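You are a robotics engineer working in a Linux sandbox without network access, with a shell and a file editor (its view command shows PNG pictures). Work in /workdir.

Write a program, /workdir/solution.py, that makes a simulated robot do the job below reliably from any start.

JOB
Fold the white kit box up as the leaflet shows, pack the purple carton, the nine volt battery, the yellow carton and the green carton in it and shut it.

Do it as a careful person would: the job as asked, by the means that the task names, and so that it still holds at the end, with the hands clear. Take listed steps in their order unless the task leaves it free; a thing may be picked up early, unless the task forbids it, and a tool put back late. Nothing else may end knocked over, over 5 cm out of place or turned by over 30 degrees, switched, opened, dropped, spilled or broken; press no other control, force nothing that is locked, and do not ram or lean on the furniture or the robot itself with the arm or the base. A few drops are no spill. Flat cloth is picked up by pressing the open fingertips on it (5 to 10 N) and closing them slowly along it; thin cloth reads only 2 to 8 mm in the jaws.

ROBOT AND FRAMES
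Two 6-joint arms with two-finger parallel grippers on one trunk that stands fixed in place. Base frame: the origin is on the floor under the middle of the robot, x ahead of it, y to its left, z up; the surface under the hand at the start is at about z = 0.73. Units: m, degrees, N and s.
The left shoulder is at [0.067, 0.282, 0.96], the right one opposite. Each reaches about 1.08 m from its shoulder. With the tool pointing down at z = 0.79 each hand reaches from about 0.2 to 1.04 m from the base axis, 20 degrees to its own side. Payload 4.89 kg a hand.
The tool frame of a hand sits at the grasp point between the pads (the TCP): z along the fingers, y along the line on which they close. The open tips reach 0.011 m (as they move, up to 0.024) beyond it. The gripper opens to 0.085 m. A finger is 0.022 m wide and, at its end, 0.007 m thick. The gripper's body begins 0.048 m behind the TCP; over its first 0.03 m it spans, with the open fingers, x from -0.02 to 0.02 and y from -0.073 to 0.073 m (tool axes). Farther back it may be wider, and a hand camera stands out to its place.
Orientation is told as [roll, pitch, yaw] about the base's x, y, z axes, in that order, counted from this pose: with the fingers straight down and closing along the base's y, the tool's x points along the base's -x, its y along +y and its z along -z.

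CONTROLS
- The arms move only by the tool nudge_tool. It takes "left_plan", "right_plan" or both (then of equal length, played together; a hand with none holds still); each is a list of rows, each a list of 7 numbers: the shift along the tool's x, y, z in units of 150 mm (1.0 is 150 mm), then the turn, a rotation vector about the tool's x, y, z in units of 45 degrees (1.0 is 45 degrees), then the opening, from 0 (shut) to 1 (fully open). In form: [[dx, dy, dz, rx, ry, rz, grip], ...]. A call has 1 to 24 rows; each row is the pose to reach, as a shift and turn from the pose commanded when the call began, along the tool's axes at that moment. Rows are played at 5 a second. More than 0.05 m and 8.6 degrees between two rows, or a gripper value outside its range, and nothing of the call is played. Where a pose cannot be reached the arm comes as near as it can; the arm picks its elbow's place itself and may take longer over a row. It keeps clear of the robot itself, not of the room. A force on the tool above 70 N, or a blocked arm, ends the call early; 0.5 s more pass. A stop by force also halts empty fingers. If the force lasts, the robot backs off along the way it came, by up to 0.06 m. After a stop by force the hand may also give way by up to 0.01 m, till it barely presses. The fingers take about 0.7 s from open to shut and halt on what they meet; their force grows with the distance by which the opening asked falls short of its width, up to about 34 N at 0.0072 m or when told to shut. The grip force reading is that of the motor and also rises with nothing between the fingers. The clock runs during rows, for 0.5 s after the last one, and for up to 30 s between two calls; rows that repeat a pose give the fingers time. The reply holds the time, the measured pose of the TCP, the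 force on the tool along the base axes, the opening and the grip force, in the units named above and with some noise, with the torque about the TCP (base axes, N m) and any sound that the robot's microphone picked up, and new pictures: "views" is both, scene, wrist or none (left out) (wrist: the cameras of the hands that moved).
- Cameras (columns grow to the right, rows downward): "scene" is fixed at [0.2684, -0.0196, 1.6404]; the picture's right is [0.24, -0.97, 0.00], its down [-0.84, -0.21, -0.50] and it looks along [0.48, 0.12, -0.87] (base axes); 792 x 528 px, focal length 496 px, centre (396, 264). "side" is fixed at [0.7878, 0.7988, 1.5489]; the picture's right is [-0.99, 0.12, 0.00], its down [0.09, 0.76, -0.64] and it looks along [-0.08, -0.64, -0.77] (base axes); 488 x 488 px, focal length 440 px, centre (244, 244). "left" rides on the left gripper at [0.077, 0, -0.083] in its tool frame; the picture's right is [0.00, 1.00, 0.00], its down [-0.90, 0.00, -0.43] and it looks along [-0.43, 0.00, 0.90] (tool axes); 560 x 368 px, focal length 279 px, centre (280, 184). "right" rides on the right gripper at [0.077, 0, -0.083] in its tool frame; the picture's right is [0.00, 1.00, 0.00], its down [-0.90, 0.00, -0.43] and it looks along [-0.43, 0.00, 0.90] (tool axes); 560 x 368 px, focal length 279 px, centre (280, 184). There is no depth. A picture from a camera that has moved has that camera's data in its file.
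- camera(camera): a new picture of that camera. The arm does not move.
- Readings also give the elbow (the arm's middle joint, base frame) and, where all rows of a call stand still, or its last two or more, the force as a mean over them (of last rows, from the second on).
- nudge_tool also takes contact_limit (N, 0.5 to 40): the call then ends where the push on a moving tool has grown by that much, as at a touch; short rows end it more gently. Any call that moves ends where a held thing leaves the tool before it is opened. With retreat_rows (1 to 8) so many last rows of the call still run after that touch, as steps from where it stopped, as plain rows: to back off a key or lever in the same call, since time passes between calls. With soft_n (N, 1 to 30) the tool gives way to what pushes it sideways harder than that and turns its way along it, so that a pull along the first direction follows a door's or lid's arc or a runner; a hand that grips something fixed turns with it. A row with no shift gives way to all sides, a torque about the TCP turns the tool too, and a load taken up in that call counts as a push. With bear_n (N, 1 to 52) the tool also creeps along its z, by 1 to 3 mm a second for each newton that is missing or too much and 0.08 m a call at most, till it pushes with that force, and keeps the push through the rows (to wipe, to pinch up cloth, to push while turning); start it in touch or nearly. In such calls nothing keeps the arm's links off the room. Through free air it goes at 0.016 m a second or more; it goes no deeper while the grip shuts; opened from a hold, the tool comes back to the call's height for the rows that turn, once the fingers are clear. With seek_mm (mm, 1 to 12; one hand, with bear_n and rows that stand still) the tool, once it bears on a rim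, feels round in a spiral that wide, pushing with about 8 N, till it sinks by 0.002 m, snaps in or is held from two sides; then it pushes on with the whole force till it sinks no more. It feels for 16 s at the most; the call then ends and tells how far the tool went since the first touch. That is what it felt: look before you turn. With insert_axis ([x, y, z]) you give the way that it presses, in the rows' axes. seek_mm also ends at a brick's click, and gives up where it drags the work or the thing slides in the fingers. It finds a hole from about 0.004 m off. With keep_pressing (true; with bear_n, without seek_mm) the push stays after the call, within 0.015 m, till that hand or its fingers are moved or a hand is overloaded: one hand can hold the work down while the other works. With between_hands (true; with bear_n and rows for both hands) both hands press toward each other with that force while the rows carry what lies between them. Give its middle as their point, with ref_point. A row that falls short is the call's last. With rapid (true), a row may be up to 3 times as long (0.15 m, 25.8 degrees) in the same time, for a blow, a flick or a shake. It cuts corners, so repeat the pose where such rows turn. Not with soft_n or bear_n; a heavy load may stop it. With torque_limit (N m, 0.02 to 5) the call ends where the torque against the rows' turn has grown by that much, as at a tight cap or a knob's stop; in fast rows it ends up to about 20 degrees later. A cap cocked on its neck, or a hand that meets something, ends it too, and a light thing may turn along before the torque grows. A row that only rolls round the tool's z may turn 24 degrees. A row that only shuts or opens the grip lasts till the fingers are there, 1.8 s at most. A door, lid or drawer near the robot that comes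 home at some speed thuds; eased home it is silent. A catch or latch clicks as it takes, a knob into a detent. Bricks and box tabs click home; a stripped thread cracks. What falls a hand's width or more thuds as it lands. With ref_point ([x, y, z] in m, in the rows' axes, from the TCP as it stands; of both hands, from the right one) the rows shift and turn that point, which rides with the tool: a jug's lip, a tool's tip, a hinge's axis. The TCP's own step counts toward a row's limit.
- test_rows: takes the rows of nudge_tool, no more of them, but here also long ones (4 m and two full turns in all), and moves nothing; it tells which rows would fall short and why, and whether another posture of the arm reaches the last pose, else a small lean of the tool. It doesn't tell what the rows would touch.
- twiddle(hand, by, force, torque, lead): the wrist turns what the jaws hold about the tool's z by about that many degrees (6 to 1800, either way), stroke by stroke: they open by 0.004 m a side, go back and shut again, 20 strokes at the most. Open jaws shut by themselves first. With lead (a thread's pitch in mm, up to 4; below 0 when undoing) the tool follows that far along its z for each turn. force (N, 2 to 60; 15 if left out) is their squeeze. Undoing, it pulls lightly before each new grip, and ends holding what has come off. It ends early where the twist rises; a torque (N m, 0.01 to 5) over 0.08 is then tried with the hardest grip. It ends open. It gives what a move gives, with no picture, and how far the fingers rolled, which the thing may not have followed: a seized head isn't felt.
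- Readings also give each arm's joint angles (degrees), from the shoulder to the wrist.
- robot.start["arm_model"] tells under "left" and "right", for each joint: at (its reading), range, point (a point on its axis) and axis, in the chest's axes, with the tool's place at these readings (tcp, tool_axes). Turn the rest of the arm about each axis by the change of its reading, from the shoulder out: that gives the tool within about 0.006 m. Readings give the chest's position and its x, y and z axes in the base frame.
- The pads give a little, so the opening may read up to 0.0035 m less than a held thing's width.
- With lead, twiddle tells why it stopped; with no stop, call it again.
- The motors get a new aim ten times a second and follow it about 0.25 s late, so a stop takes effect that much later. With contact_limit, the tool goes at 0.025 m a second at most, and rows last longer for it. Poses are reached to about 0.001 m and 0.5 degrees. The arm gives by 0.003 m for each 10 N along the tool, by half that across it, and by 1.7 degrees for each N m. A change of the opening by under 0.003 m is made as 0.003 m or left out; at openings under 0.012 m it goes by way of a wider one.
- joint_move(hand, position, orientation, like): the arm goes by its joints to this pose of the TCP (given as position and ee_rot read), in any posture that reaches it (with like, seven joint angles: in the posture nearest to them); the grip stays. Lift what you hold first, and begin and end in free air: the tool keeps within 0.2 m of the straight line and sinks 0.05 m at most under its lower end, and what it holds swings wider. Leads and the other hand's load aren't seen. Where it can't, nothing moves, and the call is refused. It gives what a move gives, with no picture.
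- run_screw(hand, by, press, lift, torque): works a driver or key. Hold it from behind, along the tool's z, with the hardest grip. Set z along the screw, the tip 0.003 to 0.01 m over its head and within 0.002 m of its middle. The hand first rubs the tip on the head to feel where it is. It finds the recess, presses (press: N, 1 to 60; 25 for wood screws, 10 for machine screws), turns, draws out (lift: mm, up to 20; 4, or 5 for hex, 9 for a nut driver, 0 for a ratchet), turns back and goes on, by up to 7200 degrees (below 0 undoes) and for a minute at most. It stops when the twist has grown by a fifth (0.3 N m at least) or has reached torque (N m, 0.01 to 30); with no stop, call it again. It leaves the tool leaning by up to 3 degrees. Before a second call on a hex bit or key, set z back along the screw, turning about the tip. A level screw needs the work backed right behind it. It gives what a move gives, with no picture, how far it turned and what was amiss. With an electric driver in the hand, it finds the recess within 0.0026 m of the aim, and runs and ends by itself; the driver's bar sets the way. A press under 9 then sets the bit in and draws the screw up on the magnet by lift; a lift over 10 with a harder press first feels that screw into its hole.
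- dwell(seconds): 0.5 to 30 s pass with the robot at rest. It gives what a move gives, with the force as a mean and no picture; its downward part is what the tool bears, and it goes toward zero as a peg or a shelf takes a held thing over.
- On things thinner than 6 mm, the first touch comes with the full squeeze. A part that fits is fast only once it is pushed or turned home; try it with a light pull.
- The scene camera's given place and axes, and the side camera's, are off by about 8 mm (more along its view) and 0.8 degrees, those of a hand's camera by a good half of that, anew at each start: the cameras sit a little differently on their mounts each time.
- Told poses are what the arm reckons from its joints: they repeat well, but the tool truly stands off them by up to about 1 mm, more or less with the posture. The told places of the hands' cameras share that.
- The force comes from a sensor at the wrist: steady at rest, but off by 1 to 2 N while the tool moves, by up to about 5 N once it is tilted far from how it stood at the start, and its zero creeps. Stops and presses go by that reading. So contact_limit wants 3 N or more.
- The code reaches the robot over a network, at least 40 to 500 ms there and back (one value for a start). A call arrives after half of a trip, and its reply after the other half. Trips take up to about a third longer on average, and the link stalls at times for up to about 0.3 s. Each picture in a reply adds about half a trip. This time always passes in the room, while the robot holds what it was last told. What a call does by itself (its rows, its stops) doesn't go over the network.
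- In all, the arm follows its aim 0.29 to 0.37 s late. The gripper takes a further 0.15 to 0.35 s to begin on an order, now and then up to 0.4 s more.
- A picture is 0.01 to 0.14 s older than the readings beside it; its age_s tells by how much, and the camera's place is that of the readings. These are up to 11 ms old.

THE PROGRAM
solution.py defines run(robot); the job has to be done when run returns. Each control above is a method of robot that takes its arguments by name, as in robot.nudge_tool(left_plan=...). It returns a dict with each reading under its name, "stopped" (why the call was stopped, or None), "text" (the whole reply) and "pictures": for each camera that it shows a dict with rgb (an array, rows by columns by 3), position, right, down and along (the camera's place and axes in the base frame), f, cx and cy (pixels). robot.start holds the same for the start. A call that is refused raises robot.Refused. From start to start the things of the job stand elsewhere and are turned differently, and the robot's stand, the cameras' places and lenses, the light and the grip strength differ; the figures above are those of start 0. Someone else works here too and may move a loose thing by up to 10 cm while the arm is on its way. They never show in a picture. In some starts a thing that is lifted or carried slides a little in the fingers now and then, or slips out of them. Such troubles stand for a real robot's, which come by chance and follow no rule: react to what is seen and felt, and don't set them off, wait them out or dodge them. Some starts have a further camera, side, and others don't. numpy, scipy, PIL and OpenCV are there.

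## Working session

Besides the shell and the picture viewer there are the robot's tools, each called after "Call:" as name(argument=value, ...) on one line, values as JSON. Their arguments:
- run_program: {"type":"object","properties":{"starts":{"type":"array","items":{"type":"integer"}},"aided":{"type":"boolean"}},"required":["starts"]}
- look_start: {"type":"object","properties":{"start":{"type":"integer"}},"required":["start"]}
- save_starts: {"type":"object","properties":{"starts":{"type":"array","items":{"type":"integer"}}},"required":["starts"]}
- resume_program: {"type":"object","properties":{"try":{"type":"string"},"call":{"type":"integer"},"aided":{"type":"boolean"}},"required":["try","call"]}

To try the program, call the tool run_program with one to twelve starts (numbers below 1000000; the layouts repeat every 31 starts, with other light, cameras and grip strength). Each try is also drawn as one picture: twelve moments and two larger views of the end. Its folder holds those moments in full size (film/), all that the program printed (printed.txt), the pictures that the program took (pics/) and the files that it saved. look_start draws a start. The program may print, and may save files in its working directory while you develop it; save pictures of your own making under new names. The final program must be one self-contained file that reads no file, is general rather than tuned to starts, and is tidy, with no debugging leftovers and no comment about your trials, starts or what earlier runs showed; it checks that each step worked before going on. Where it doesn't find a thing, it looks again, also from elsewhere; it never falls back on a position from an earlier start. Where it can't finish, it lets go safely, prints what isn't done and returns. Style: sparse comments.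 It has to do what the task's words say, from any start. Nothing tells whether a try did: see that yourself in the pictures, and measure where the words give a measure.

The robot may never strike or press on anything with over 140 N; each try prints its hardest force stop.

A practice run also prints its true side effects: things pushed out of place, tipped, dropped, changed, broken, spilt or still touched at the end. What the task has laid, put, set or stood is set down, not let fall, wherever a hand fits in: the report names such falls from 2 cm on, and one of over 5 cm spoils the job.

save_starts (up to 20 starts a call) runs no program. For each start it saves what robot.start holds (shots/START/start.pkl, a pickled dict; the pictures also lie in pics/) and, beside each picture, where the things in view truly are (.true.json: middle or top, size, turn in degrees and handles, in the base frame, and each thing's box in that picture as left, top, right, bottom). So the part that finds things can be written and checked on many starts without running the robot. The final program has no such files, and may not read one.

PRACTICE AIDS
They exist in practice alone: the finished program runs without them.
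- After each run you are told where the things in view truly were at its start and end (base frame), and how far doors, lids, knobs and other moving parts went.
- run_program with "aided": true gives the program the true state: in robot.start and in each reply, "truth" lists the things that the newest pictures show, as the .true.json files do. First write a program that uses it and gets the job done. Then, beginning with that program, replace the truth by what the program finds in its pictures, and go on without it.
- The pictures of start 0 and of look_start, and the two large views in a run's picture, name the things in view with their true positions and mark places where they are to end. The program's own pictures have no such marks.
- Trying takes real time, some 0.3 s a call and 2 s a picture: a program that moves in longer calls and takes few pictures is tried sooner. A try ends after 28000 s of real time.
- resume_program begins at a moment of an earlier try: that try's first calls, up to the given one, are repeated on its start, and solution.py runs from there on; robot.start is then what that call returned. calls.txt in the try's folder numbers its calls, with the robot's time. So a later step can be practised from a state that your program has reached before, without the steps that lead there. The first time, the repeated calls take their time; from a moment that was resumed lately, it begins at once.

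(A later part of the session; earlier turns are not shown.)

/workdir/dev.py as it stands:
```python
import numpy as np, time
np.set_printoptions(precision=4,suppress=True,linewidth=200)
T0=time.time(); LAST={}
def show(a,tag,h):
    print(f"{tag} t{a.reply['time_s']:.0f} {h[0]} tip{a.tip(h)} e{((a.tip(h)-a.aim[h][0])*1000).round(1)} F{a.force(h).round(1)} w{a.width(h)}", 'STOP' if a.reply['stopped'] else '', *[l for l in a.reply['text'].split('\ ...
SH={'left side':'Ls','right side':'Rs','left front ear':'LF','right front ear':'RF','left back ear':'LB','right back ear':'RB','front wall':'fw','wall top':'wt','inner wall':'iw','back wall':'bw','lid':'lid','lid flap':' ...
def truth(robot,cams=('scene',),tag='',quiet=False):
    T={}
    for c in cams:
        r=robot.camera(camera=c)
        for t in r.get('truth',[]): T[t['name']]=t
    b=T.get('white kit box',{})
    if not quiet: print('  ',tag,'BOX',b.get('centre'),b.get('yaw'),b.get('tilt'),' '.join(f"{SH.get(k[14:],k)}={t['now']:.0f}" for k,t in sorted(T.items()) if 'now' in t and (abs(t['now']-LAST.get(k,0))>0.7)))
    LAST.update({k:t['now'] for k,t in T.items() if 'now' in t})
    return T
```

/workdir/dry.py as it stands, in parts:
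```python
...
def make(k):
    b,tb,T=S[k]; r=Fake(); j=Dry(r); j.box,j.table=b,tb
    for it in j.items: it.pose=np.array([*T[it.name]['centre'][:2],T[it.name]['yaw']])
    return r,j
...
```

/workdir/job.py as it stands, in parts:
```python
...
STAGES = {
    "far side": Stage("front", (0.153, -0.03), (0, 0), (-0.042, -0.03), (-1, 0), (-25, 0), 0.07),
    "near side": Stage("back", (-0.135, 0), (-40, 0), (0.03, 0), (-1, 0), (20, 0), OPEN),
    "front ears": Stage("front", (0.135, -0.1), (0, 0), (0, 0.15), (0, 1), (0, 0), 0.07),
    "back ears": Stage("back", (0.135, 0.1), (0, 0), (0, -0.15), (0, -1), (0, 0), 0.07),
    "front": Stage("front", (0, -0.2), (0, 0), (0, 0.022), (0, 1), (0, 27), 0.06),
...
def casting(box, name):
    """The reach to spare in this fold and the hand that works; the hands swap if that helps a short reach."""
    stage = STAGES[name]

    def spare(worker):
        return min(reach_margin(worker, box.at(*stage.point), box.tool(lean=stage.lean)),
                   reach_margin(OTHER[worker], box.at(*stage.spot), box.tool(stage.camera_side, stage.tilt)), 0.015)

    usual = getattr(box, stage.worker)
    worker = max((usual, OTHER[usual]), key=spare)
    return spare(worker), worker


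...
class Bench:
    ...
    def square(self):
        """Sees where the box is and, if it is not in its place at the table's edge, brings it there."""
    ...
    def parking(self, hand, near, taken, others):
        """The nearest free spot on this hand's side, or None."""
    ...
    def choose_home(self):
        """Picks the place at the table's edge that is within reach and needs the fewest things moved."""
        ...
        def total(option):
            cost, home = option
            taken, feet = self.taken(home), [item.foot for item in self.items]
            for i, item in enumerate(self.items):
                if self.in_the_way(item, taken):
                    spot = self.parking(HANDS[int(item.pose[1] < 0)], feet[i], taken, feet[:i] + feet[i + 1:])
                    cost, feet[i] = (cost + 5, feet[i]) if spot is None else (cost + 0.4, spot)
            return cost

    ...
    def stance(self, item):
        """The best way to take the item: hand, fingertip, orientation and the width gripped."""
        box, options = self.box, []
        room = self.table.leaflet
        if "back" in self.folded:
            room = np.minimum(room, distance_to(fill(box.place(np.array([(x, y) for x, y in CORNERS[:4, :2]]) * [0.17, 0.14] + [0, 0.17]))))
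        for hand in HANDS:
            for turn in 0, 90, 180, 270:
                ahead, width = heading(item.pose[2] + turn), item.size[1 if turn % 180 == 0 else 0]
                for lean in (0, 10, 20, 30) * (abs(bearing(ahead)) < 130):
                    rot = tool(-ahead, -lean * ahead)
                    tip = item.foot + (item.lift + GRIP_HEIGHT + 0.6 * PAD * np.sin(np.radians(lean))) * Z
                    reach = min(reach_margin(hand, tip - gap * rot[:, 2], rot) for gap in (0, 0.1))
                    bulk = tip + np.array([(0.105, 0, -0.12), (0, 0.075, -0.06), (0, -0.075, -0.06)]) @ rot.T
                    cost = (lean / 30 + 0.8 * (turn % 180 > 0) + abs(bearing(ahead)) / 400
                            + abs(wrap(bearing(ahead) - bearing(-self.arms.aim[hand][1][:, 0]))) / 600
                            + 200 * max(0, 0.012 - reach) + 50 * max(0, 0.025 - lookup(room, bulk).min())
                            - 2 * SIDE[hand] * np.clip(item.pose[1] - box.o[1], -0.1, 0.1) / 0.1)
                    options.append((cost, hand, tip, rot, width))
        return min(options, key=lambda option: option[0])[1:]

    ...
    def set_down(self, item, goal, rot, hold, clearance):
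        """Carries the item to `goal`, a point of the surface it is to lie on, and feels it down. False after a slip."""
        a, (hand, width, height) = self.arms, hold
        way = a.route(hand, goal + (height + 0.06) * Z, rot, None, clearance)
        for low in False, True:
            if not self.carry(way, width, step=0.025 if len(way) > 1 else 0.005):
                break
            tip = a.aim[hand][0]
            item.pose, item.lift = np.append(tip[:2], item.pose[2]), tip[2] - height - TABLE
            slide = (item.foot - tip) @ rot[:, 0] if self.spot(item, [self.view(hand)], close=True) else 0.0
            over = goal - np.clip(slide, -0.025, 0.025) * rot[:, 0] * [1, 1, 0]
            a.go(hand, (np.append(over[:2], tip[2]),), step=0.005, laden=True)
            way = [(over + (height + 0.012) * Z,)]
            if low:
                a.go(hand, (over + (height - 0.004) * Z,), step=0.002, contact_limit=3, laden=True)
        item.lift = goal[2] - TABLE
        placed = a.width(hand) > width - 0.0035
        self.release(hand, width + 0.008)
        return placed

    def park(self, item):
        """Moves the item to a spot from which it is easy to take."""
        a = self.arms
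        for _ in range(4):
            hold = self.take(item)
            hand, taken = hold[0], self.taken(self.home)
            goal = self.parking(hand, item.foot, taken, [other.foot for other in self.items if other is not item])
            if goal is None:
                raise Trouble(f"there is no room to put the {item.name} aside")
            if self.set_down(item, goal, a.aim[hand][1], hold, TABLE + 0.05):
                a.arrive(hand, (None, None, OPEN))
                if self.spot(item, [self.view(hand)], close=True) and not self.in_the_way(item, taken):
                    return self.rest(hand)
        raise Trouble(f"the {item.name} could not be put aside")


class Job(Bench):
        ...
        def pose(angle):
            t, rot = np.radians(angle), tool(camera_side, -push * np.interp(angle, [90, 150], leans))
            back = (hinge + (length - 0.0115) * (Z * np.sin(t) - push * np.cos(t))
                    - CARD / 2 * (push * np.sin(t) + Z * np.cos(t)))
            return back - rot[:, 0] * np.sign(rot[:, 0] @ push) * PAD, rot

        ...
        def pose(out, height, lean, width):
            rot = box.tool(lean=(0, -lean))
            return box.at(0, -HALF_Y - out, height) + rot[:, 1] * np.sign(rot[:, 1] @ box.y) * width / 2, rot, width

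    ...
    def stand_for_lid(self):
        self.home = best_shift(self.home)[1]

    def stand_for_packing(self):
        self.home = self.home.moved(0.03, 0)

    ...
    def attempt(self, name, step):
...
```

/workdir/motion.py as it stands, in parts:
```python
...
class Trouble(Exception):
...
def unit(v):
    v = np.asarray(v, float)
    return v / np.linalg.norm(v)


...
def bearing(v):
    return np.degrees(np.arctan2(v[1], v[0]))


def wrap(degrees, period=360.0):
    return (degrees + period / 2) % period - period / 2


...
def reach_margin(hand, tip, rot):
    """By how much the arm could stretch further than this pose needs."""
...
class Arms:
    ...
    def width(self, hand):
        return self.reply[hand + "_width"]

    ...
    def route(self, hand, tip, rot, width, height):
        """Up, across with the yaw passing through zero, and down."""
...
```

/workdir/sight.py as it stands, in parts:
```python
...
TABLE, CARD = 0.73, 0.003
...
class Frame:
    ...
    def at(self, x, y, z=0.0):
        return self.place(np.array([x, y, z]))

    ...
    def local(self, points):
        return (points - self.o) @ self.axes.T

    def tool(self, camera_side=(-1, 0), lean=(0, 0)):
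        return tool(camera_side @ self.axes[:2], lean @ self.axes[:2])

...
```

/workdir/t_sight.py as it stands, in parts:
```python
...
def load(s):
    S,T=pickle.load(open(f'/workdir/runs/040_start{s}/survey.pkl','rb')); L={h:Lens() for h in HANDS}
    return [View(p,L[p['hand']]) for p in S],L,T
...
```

```bash
cd /workdir; (timeout 500 python3 dry.py "(17,)" all > /tmp/d1.txt 2>&1 &  timeout 500 python3 dry.py "(0,20)" some > /tmp/d2.txt 2>&1; wait); cat /tmp/d1.txt /tmp/d2.txt | cut -c1-170
```

```text
--- start 17 home [ 7.03e-01 -5.80e-02  9.00e+01] lid [ 7.03e-01 -5.80e-02  9.00e+01] in way ['g'] r15 l15 r15 l15 r15 l15 r15 l15 l15
Traceback (most recent call last):
  File "/workdir/dry.py", line 28, in <module>
    r.stage='first'; j.square()
                     ~~~~~~~~^^
  File "/workdir/job.py", line 171, in square
    self.clear_way()
    ~~~~~~~~~~~~~~^^
  File "/workdir/job.py", line 227, in clear_way
    self.park(item)
    ~~~~~~~~~^^^^^^
  File "/workdir/job.py", line 324, in park
    hold = self.take(item)
  File "/workdir/job.py", line 277, in take
    hand, tip, rot, width = self.approach(item)
                            ~~~~~~~~~~~~~^^^^^^
  File "/workdir/job.py", line 254, in approach
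    hand, tip, rot, _ = self.stance(item)
                        ~~~~~~~~~~~^^^^^^
  File "/workdir/job.py", line 238, in stance
    for lean in (0, 10, 20, 30) * (abs(bearing(ahead)) < 130):
                ~~~~~~~~~~~~~~~~^~~~~~~~~~~~~~~~~~~~~~~~~~~~~
TypeError: can't multiply sequence by non-int of type 'numpy.bool'
--- start 0 home [ 0.563  0.061 45.   ] lid [ 0.549  0.047 45.   ] in way ['g'] r15 l15 r15 l15 r15 l15 l15 l15 l15
Traceback (most recent call last):
  File "/workdir/dry.py", line 28, in <module>
    r.stage='first'; j.square()
                     ~~~~~~~~^^
  File "/workdir/job.py", line 171, in square
    self.clear_way()
    ~~~~~~~~~~~~~~^^
  File "/workdir/job.py", line 227, in clear_way
    self.park(item)
    ~~~~~~~~~^^^^^^
  File "/workdir/job.py", line 324, in park
    hold = self.take(item)
  File "/workdir/job.py", line 277, in take
    hand, tip, rot, width = self.approach(item)
                            ~~~~~~~~~~~~~^^^^^^
  File "/workdir/job.py", line 254, in approach
    hand, tip, rot, _ = self.stance(item)
                        ~~~~~~~~~~~^^^^^^
  File "/workdir/job.py", line 238, in stance
    for lean in (0, 10, 20, 30) * (abs(bearing(ahead)) < 130):
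                ~~~~~~~~~~~~~~~~^~~~~~~~~~~~~~~~~~~~~~~~~~~~~
TypeError: can't multiply sequence by non-int of type 'numpy.bool'
```

```bash
cd /workdir; sed -i 's/for lean in (0, 10, 20, 30) \* (abs(bearing(ahead)) < 130):/for lean in (0, 10, 20, 30) if abs(bearing(ahead)) < 130 else ():/' job.py; sed -i 's/for lean in (0, 10, 20, 30) \* (abs(bearing(ahead)) < 130):/XX/' job.py; (timeout 500 python3 dry.py "(17,)" all > /tmp/d1.txt 2>&1 &  timeout 500 python3 dry.py "(0,20)" some > /tmp/d2.txt 2>&1; wait); cat /tmp/d1.txt /tmp/d2.txt | cut -c1-170
```

```text
--- start 17 home [ 7.03e-01 -5.80e-02  9.00e+01] lid [ 7.03e-01 -5.80e-02  9.00e+01] in way ['g'] r15 l15 r15 l15 r15 l15 r15 l15 l15
first      arm(0.37, 'w3', 'w2') grip(0.341, 'blk', 'blk') reach L0.334 R0.132 q6 123 q5 78 low 0.059
d the far side arm(0.072, 'w2', 'w2') grip(0.018, 'blk', 'cam') reach L0.211 R0.059 q6 77 q5 76 low 0.050
 the near side arm(0.059, 'w3', 'elbow') grip(0.014, 'blk', 'cam') reach L0.240 R0.067 q6 81 q5 64 low 0.047
the front ears arm(0.123, 'w2', 'w3') grip(0.092, 'blk', 'link') reach L0.194 R0.067 q6 81 q5 78 low 0.056
 the back ears arm(0.117, 'w2', 'w2') grip(0.09, 'link', 'blk') reach L0.058 R0.238 q6 83 q5 78 low 0.056
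fold the front arm(0.078, 'w3', 'w3') grip(0.031, 'blk', 'link') reach L0.195 R0.210 q6 88 q5 35 low 0.022
d the far wing arm(0.061, 'w2', 'w2') grip(0.019, 'cam', 'blk') reach L0.092 R0.157 q6 81 q5 66 low 0.050
 the near wing arm(0.061, 'elbow', 'w3') grip(0.019, 'cam', 'blk') reach L0.103 R0.165 q6 81 q5 61 low 0.051
fold the flap arm(0.08, 'w3', 'w3') grip(0.046, 'blk', 'blk') reach L0.103 R0.133 q6 90 q5 72 low 0.051
fold the back arm(0.132, 'w3', 'w3') grip(0.066, 'link', 'link') reach L0.329 R0.133 q6 81 q5 65 low 0.057
 purple carton arm(0.231, 'w2', 'w3') grip(0.185, 'link', 'blk') reach L0.108 R0.151 q6 81 q5 76 low 0.059
e volt battery arm(0.171, 'w2', 'w3') grip(0.131, 'link', 'blk') reach L0.072 R0.328 q6 81 q5 78 low 0.070
 yellow carton arm(0.174, 'w3', 'w3') grip(0.119, 'link', 'blk') reach L0.080 R0.135 q6 81 q5 78 low 0.069
e green carton arm(0.353, 'w3', 'w2') grip(0.318, 'blk', 'link') reach L0.330 R0.108 q6 123 q5 78 low 0.068
shut the box arm(0.083, 'w3', 'w3') grip(0.048, 'blk', 'blk') reach L0.158 R0.108 q6 107 q5 52 low 0.047
time 735
--- start 0 home [ 0.563  0.061 45.   ] lid [ 0.549  0.047 45.   ] in way ['g'] r15 l15 r15 l15 r15 l15 l15 l15 l15
pack the purple carton the purple carton would not go into its place
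d the far wing arm(-0.019, 'w2', 'w1') grip(0.019, 'cam', 'blk') reach L0.108 R0.013 q6 127 q5 65 low 0.050
time 954
--- start 20 home [ 7.54e-01  5.80e-02 -9.00e+01] lid [ 7.54e-01  5.80e-02 -9.00e+01] in way ['p', 'y'] l15 r15 l15 r14 l15 r15 l15 r15 r15
Traceback (most recent call last):
  File "/workdir/dry.py", line 28, in <module>
    r.stage='first'; j.square()
                     ~~~~~~~~^^
  File "/workdir/job.py", line 171, in square
    self.clear_way()
    ~~~~~~~~~~~~~~^^
  File "/workdir/job.py", line 227, in clear_way
    self.park(item)
    ~~~~~~~~~^^^^^^
  File "/workdir/job.py", line 328, in park
    raise Trouble(f"there is no room to put the {item.name} aside")
motion.Trouble: there is no room to put the yellow carton aside
```

```bash
cd /workdir; python3 - <<'E'
s=open('job.py').read()
s=s.replace('''    def spare(worker):
        return min(reach_margin(worker, box.at(*stage.point), box.tool(lean=stage.lean)),
                   reach_margin(OTHER[worker], box.at(*stage.spot), box.tool(stage.camera_side, stage.tilt)), 0.015)
''','''    work = box.at(*stage.point), box.tool(lean=stage.lean)
    hold = box.at(*stage.spot), box.tool(stage.camera_side, stage.tilt)
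    wrists = [tip - 0.266 * rot[:, 2] for tip, rot in (work, hold)]

    def spare(worker):
        uncrossed = SIDE[worker] * (wrists[0] - wrists[1])[1] + 0.06
        return min(reach_margin(worker, *work), reach_margin(OTHER[worker], *hold), uncrossed, 0.015)
''')
s=s.replace("    stage = STAGES[name]\n\n    work","    stage = STAGES[name]\n    work")
s=s.replace("np.clip(item.pose[1] - box.o[1], -0.1, 0.1) / 0.1)","np.clip(item.pose[1] / 0.08, -1, 1))")
s=s.replace('''                    spot = self.parking(HANDS[int(item.pose[1] < 0)], feet[i], taken, feet[:i] + feet[i + 1:])
                    cost, feet[i] = (cost + 5, feet[i]) if spot is None else (cost + 0.4, spot)
''','''                    spot = self.parking(HANDS[int(item.pose[1] < 0)], feet[i], taken, feet[:i] + feet[i + 1:])
                    cost, feet[i] = (cost + 1.5, feet[i]) if spot is None else (cost + 0.4, spot)
''')
s=s.replace('''            if goal is None:
                raise Trouble(f"there is no room to put the {item.name} aside")
''','''            if goal is None:  # Leave it where the other hand can take it on.
                inward, y = self.table.inward, -0.08 * SIDE[hand]
                goal = np.array([(self.table.edge + 0.08 - y * inward[1]) / inward[0], y, TABLE])
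''')
open('job.py','w').write(s)
E
cat > /tmp/t.py <<'E'
import sys; sys.path.insert(0,'/workdir')
from dry import *
r,j=make(0); j.choose_home(); j.square(); j.stand_for_lid(); j.stand_for_packing(); j.folded=list(STAGES); j.square()
it=j.items[0]
for k in range(3):
    h,tip,rot,w=j.stance(it); print(it.pose,h,tip,bearing(-rot[:,0]),np.degrees(np.arccos(-rot[2,2])),w); j.park(it)
E
python3 /tmp/t.py
```

```text
[  1.065   0.3   -26.   ] left [1.065  0.3    0.7398] -26.0 29.999999999999993 0.053
[  0.96745946   0.30250899 -26.        ] left [0.96745946 0.30250899 0.73764608] -26.0 9.999999999999975 0.053
[  0.95824123   0.30700502 -26.        ] left [0.95824123 0.30700502 0.73764608] -26.0 9.999999999999975 0.053
```

```bash
cd /workdir; python3 - <<'E'
s=open('job.py').read()
s=s.replace('''        way = a.route(hand, goal + (height + 0.06) * Z, rot, None, clearance)
''','''        way, across = a.route(hand, goal + (height + 0.06) * Z, rot, None, clearance), unit(rot[:, 0] * [1, 1, 0])
''')
s=s.replace("(item.foot - tip) @ rot[:, 0] if","(item.foot - tip) @ across if").replace("* rot[:, 0] * [1, 1, 0]\n","* across\n")
open('job.py','w').write(s)
E
cat > drive.py <<'E'
"""dev driver: logs truth, saves state after each step, can resume"""
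import sys,pickle,time,traceback,os
import job,sight,motion
from job import *
from dev import SH
np.set_printoptions(precision=1,suppress=True,linewidth=200)
class Proxy:
    def __init__(s,r,n=0): s.r=r; s.n=n; s.T={}; s.start=r.start; s.Refused=r.Refused; s.last=r.start; s.fmax=0; s.heard=[]
    def __getattr__(s,k):
        f=getattr(s.r,k)
        def call(**kw):
            s.n+=1; d=f(**kw); s.last=d
            for t in d.get('truth',[]) or []: s.T[t['name']]=t
            for h in HANDS:
                if h+'_wrist_force' in d: s.fmax=max(s.fmax,np.linalg.norm(d[h+'_wrist_force']))
            for l in d['text'].split('\n'):
                if 'heard' in l: s.heard.append(f"{s.n}:{l[6:30]}")
                if 'stopped' in l and 'changed by as much' not in l: s.heard.append(f"{s.n}:{l[:70]}")
            return d
        return call
class Dev(Job):
    LAST={}; LOG=[]
    def angles(s):
        T=s.robot.T; o=' '.join(f"{SH.get(k[14:],k)}={t['now']:.0f}" for k,t in sorted(T.items()) if 'now' in t and abs(t['now']-s.LAST.get(k,0))>1.5)
        s.LAST.update({k:t['now'] for k,t in T.items() if 'now' in t and abs(t['now']-s.LAST.get(k,0))>1.5}); return o
    def view(s,h):
        v=Job.view(s,h); s.LOG.append((s.robot.n,h,s.arms.width(h),list(s.folded),s.robot.last['pictures'][h],dict(s.robot.T),None if s.box is None else s.box.pose,[(i.pose,i.lift) for i in s.items])); return v
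    def locate(s,*h):
        try: b=Job.locate(s,*h)
        finally:
            t=s.robot.T.get('white kit box'); b=s.box
            e=f"err{b.local(np.array(t['centre']))[:2]*1000} {wrap(b.pose[2]-90-t['yaw']):.1f}" if t else ''
            print(f"  #{s.robot.n} loc {''.join(x[0] for x in h)} ag{AG[-1]:.2f}/{len(AG)} {e} off{s.home.local(b.o)[:2]*1000} {wrap(b.pose[2]-s.home.pose[2]):.1f}",s.angles()); AG.clear()
        return b
    def spot(s,item,views,close=False):
        ok=Job.spot(s,item,views,close); t=s.robot.T.get(item.name)
        e=f"err{(item.pose[:2]-t['centre'][:2])*1000} {wrap(item.pose[2]-t['yaw'],180):.0f} z{(t['centre'][2]-TABLE-item.size[2]/2)*1000:.0f}/{item.lift*1000:.0f}" if t and ok else ''
        print(f"  #{s.robot.n} spot {item.name[:4]} {np.round(item.pose[:2],3).tolist() if ok else 'MISS'} {e}"); return ok
    def preload(s,*a):
        r=Job.preload(s,*a); print(f"  preload out{r[0]*1000:.1f} edge{r[1]*1000:.1f}"); return r
    def seat(s,h):
        print('  pinch',s.arms.width(h)); Job.seat(s,h)
AG=[]
_fit=job.fit_box
def fit(*a,**k):
    r=_fit(*a,**k); AG.append(r[1]); return r
job.fit_box=fit
def run(robot,resume=None,until=99,keep=True,cls=Dev):
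    first=0; p=Proxy(robot); j=cls(p)
    if resume:
        first,p.n,state,aim=pickle.load(open(resume,'rb')); j.__dict__.update(state)
    steps=list(j.steps())
    try:
        for k in range(first,min(until,len(steps))):
            name,step=steps[k]; p.fmax=0
            ok=j.attempt(name,step)
            print(f"[{k}] {name} {'ok' if ok else 'FAILED'} call {p.n} t{p.last['time_s']:.0f} F{p.fmax:.0f}",*p.heard,j.angles(),flush=True); p.heard.clear()
            if k==1: print('  home',j.home.pose.round(3).tolist(),'edge',round(j.table.edge,3),'end',round(j.table.end,3))
            if not ok: break
            pickle.dump((k+1,p.n,{a:b for a,b in j.__dict__.items() if a not in('robot','arms')},j.arms.aim),open(f'state{k+1}.pkl','wb'))
    except Exception: print(traceback.format_exc()[-900:])
    if keep: pickle.dump((j.lenses,j.LOG),open('views.pkl','wb'))
E
cat > solution.py <<'E'
import sys; sys.path.insert(0,'/workdir')
import drive
def run(robot): drive.run(robot)
E
(timeout 500 python3 dry.py "(0,3)" some > /tmp/d1.txt 2>&1 &  timeout 500 python3 dry.py "(20,11)" some > /tmp/d2.txt 2>&1; wait); cat /tmp/d1.txt /tmp/d2.txt | cut -c1-170
```

```text
--- start 0 home [ 0.563  0.061 45.   ] lid [ 0.549  0.047 45.   ] in way ['g'] r15 l15 r15 l15 r15 r15 l15 l15 l15
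time 841
--- start 3 home [ 6.53e-01  7.80e-02 -9.00e+01] lid [ 6.53e-01  7.80e-02 -9.00e+01] in way [] l15 r15 l15 r15 l15 r15 l15 r15 r15
time 706
--- start 20 home [ 7.54e-01  5.80e-02 -9.00e+01] lid [ 7.54e-01  5.80e-02 -9.00e+01] in way ['p', 'y'] l15 r15 l15 r14 l15 r15 l15 r15 r15
time 799
--- start 11 home [ 6.54e-01 -6.20e-02  9.00e+01] lid [ 6.54e-01 -6.20e-02  9.00e+01] in way ['y'] r15 l15 r15 l15 r15 l15 r15 l15 l15
time 775
```

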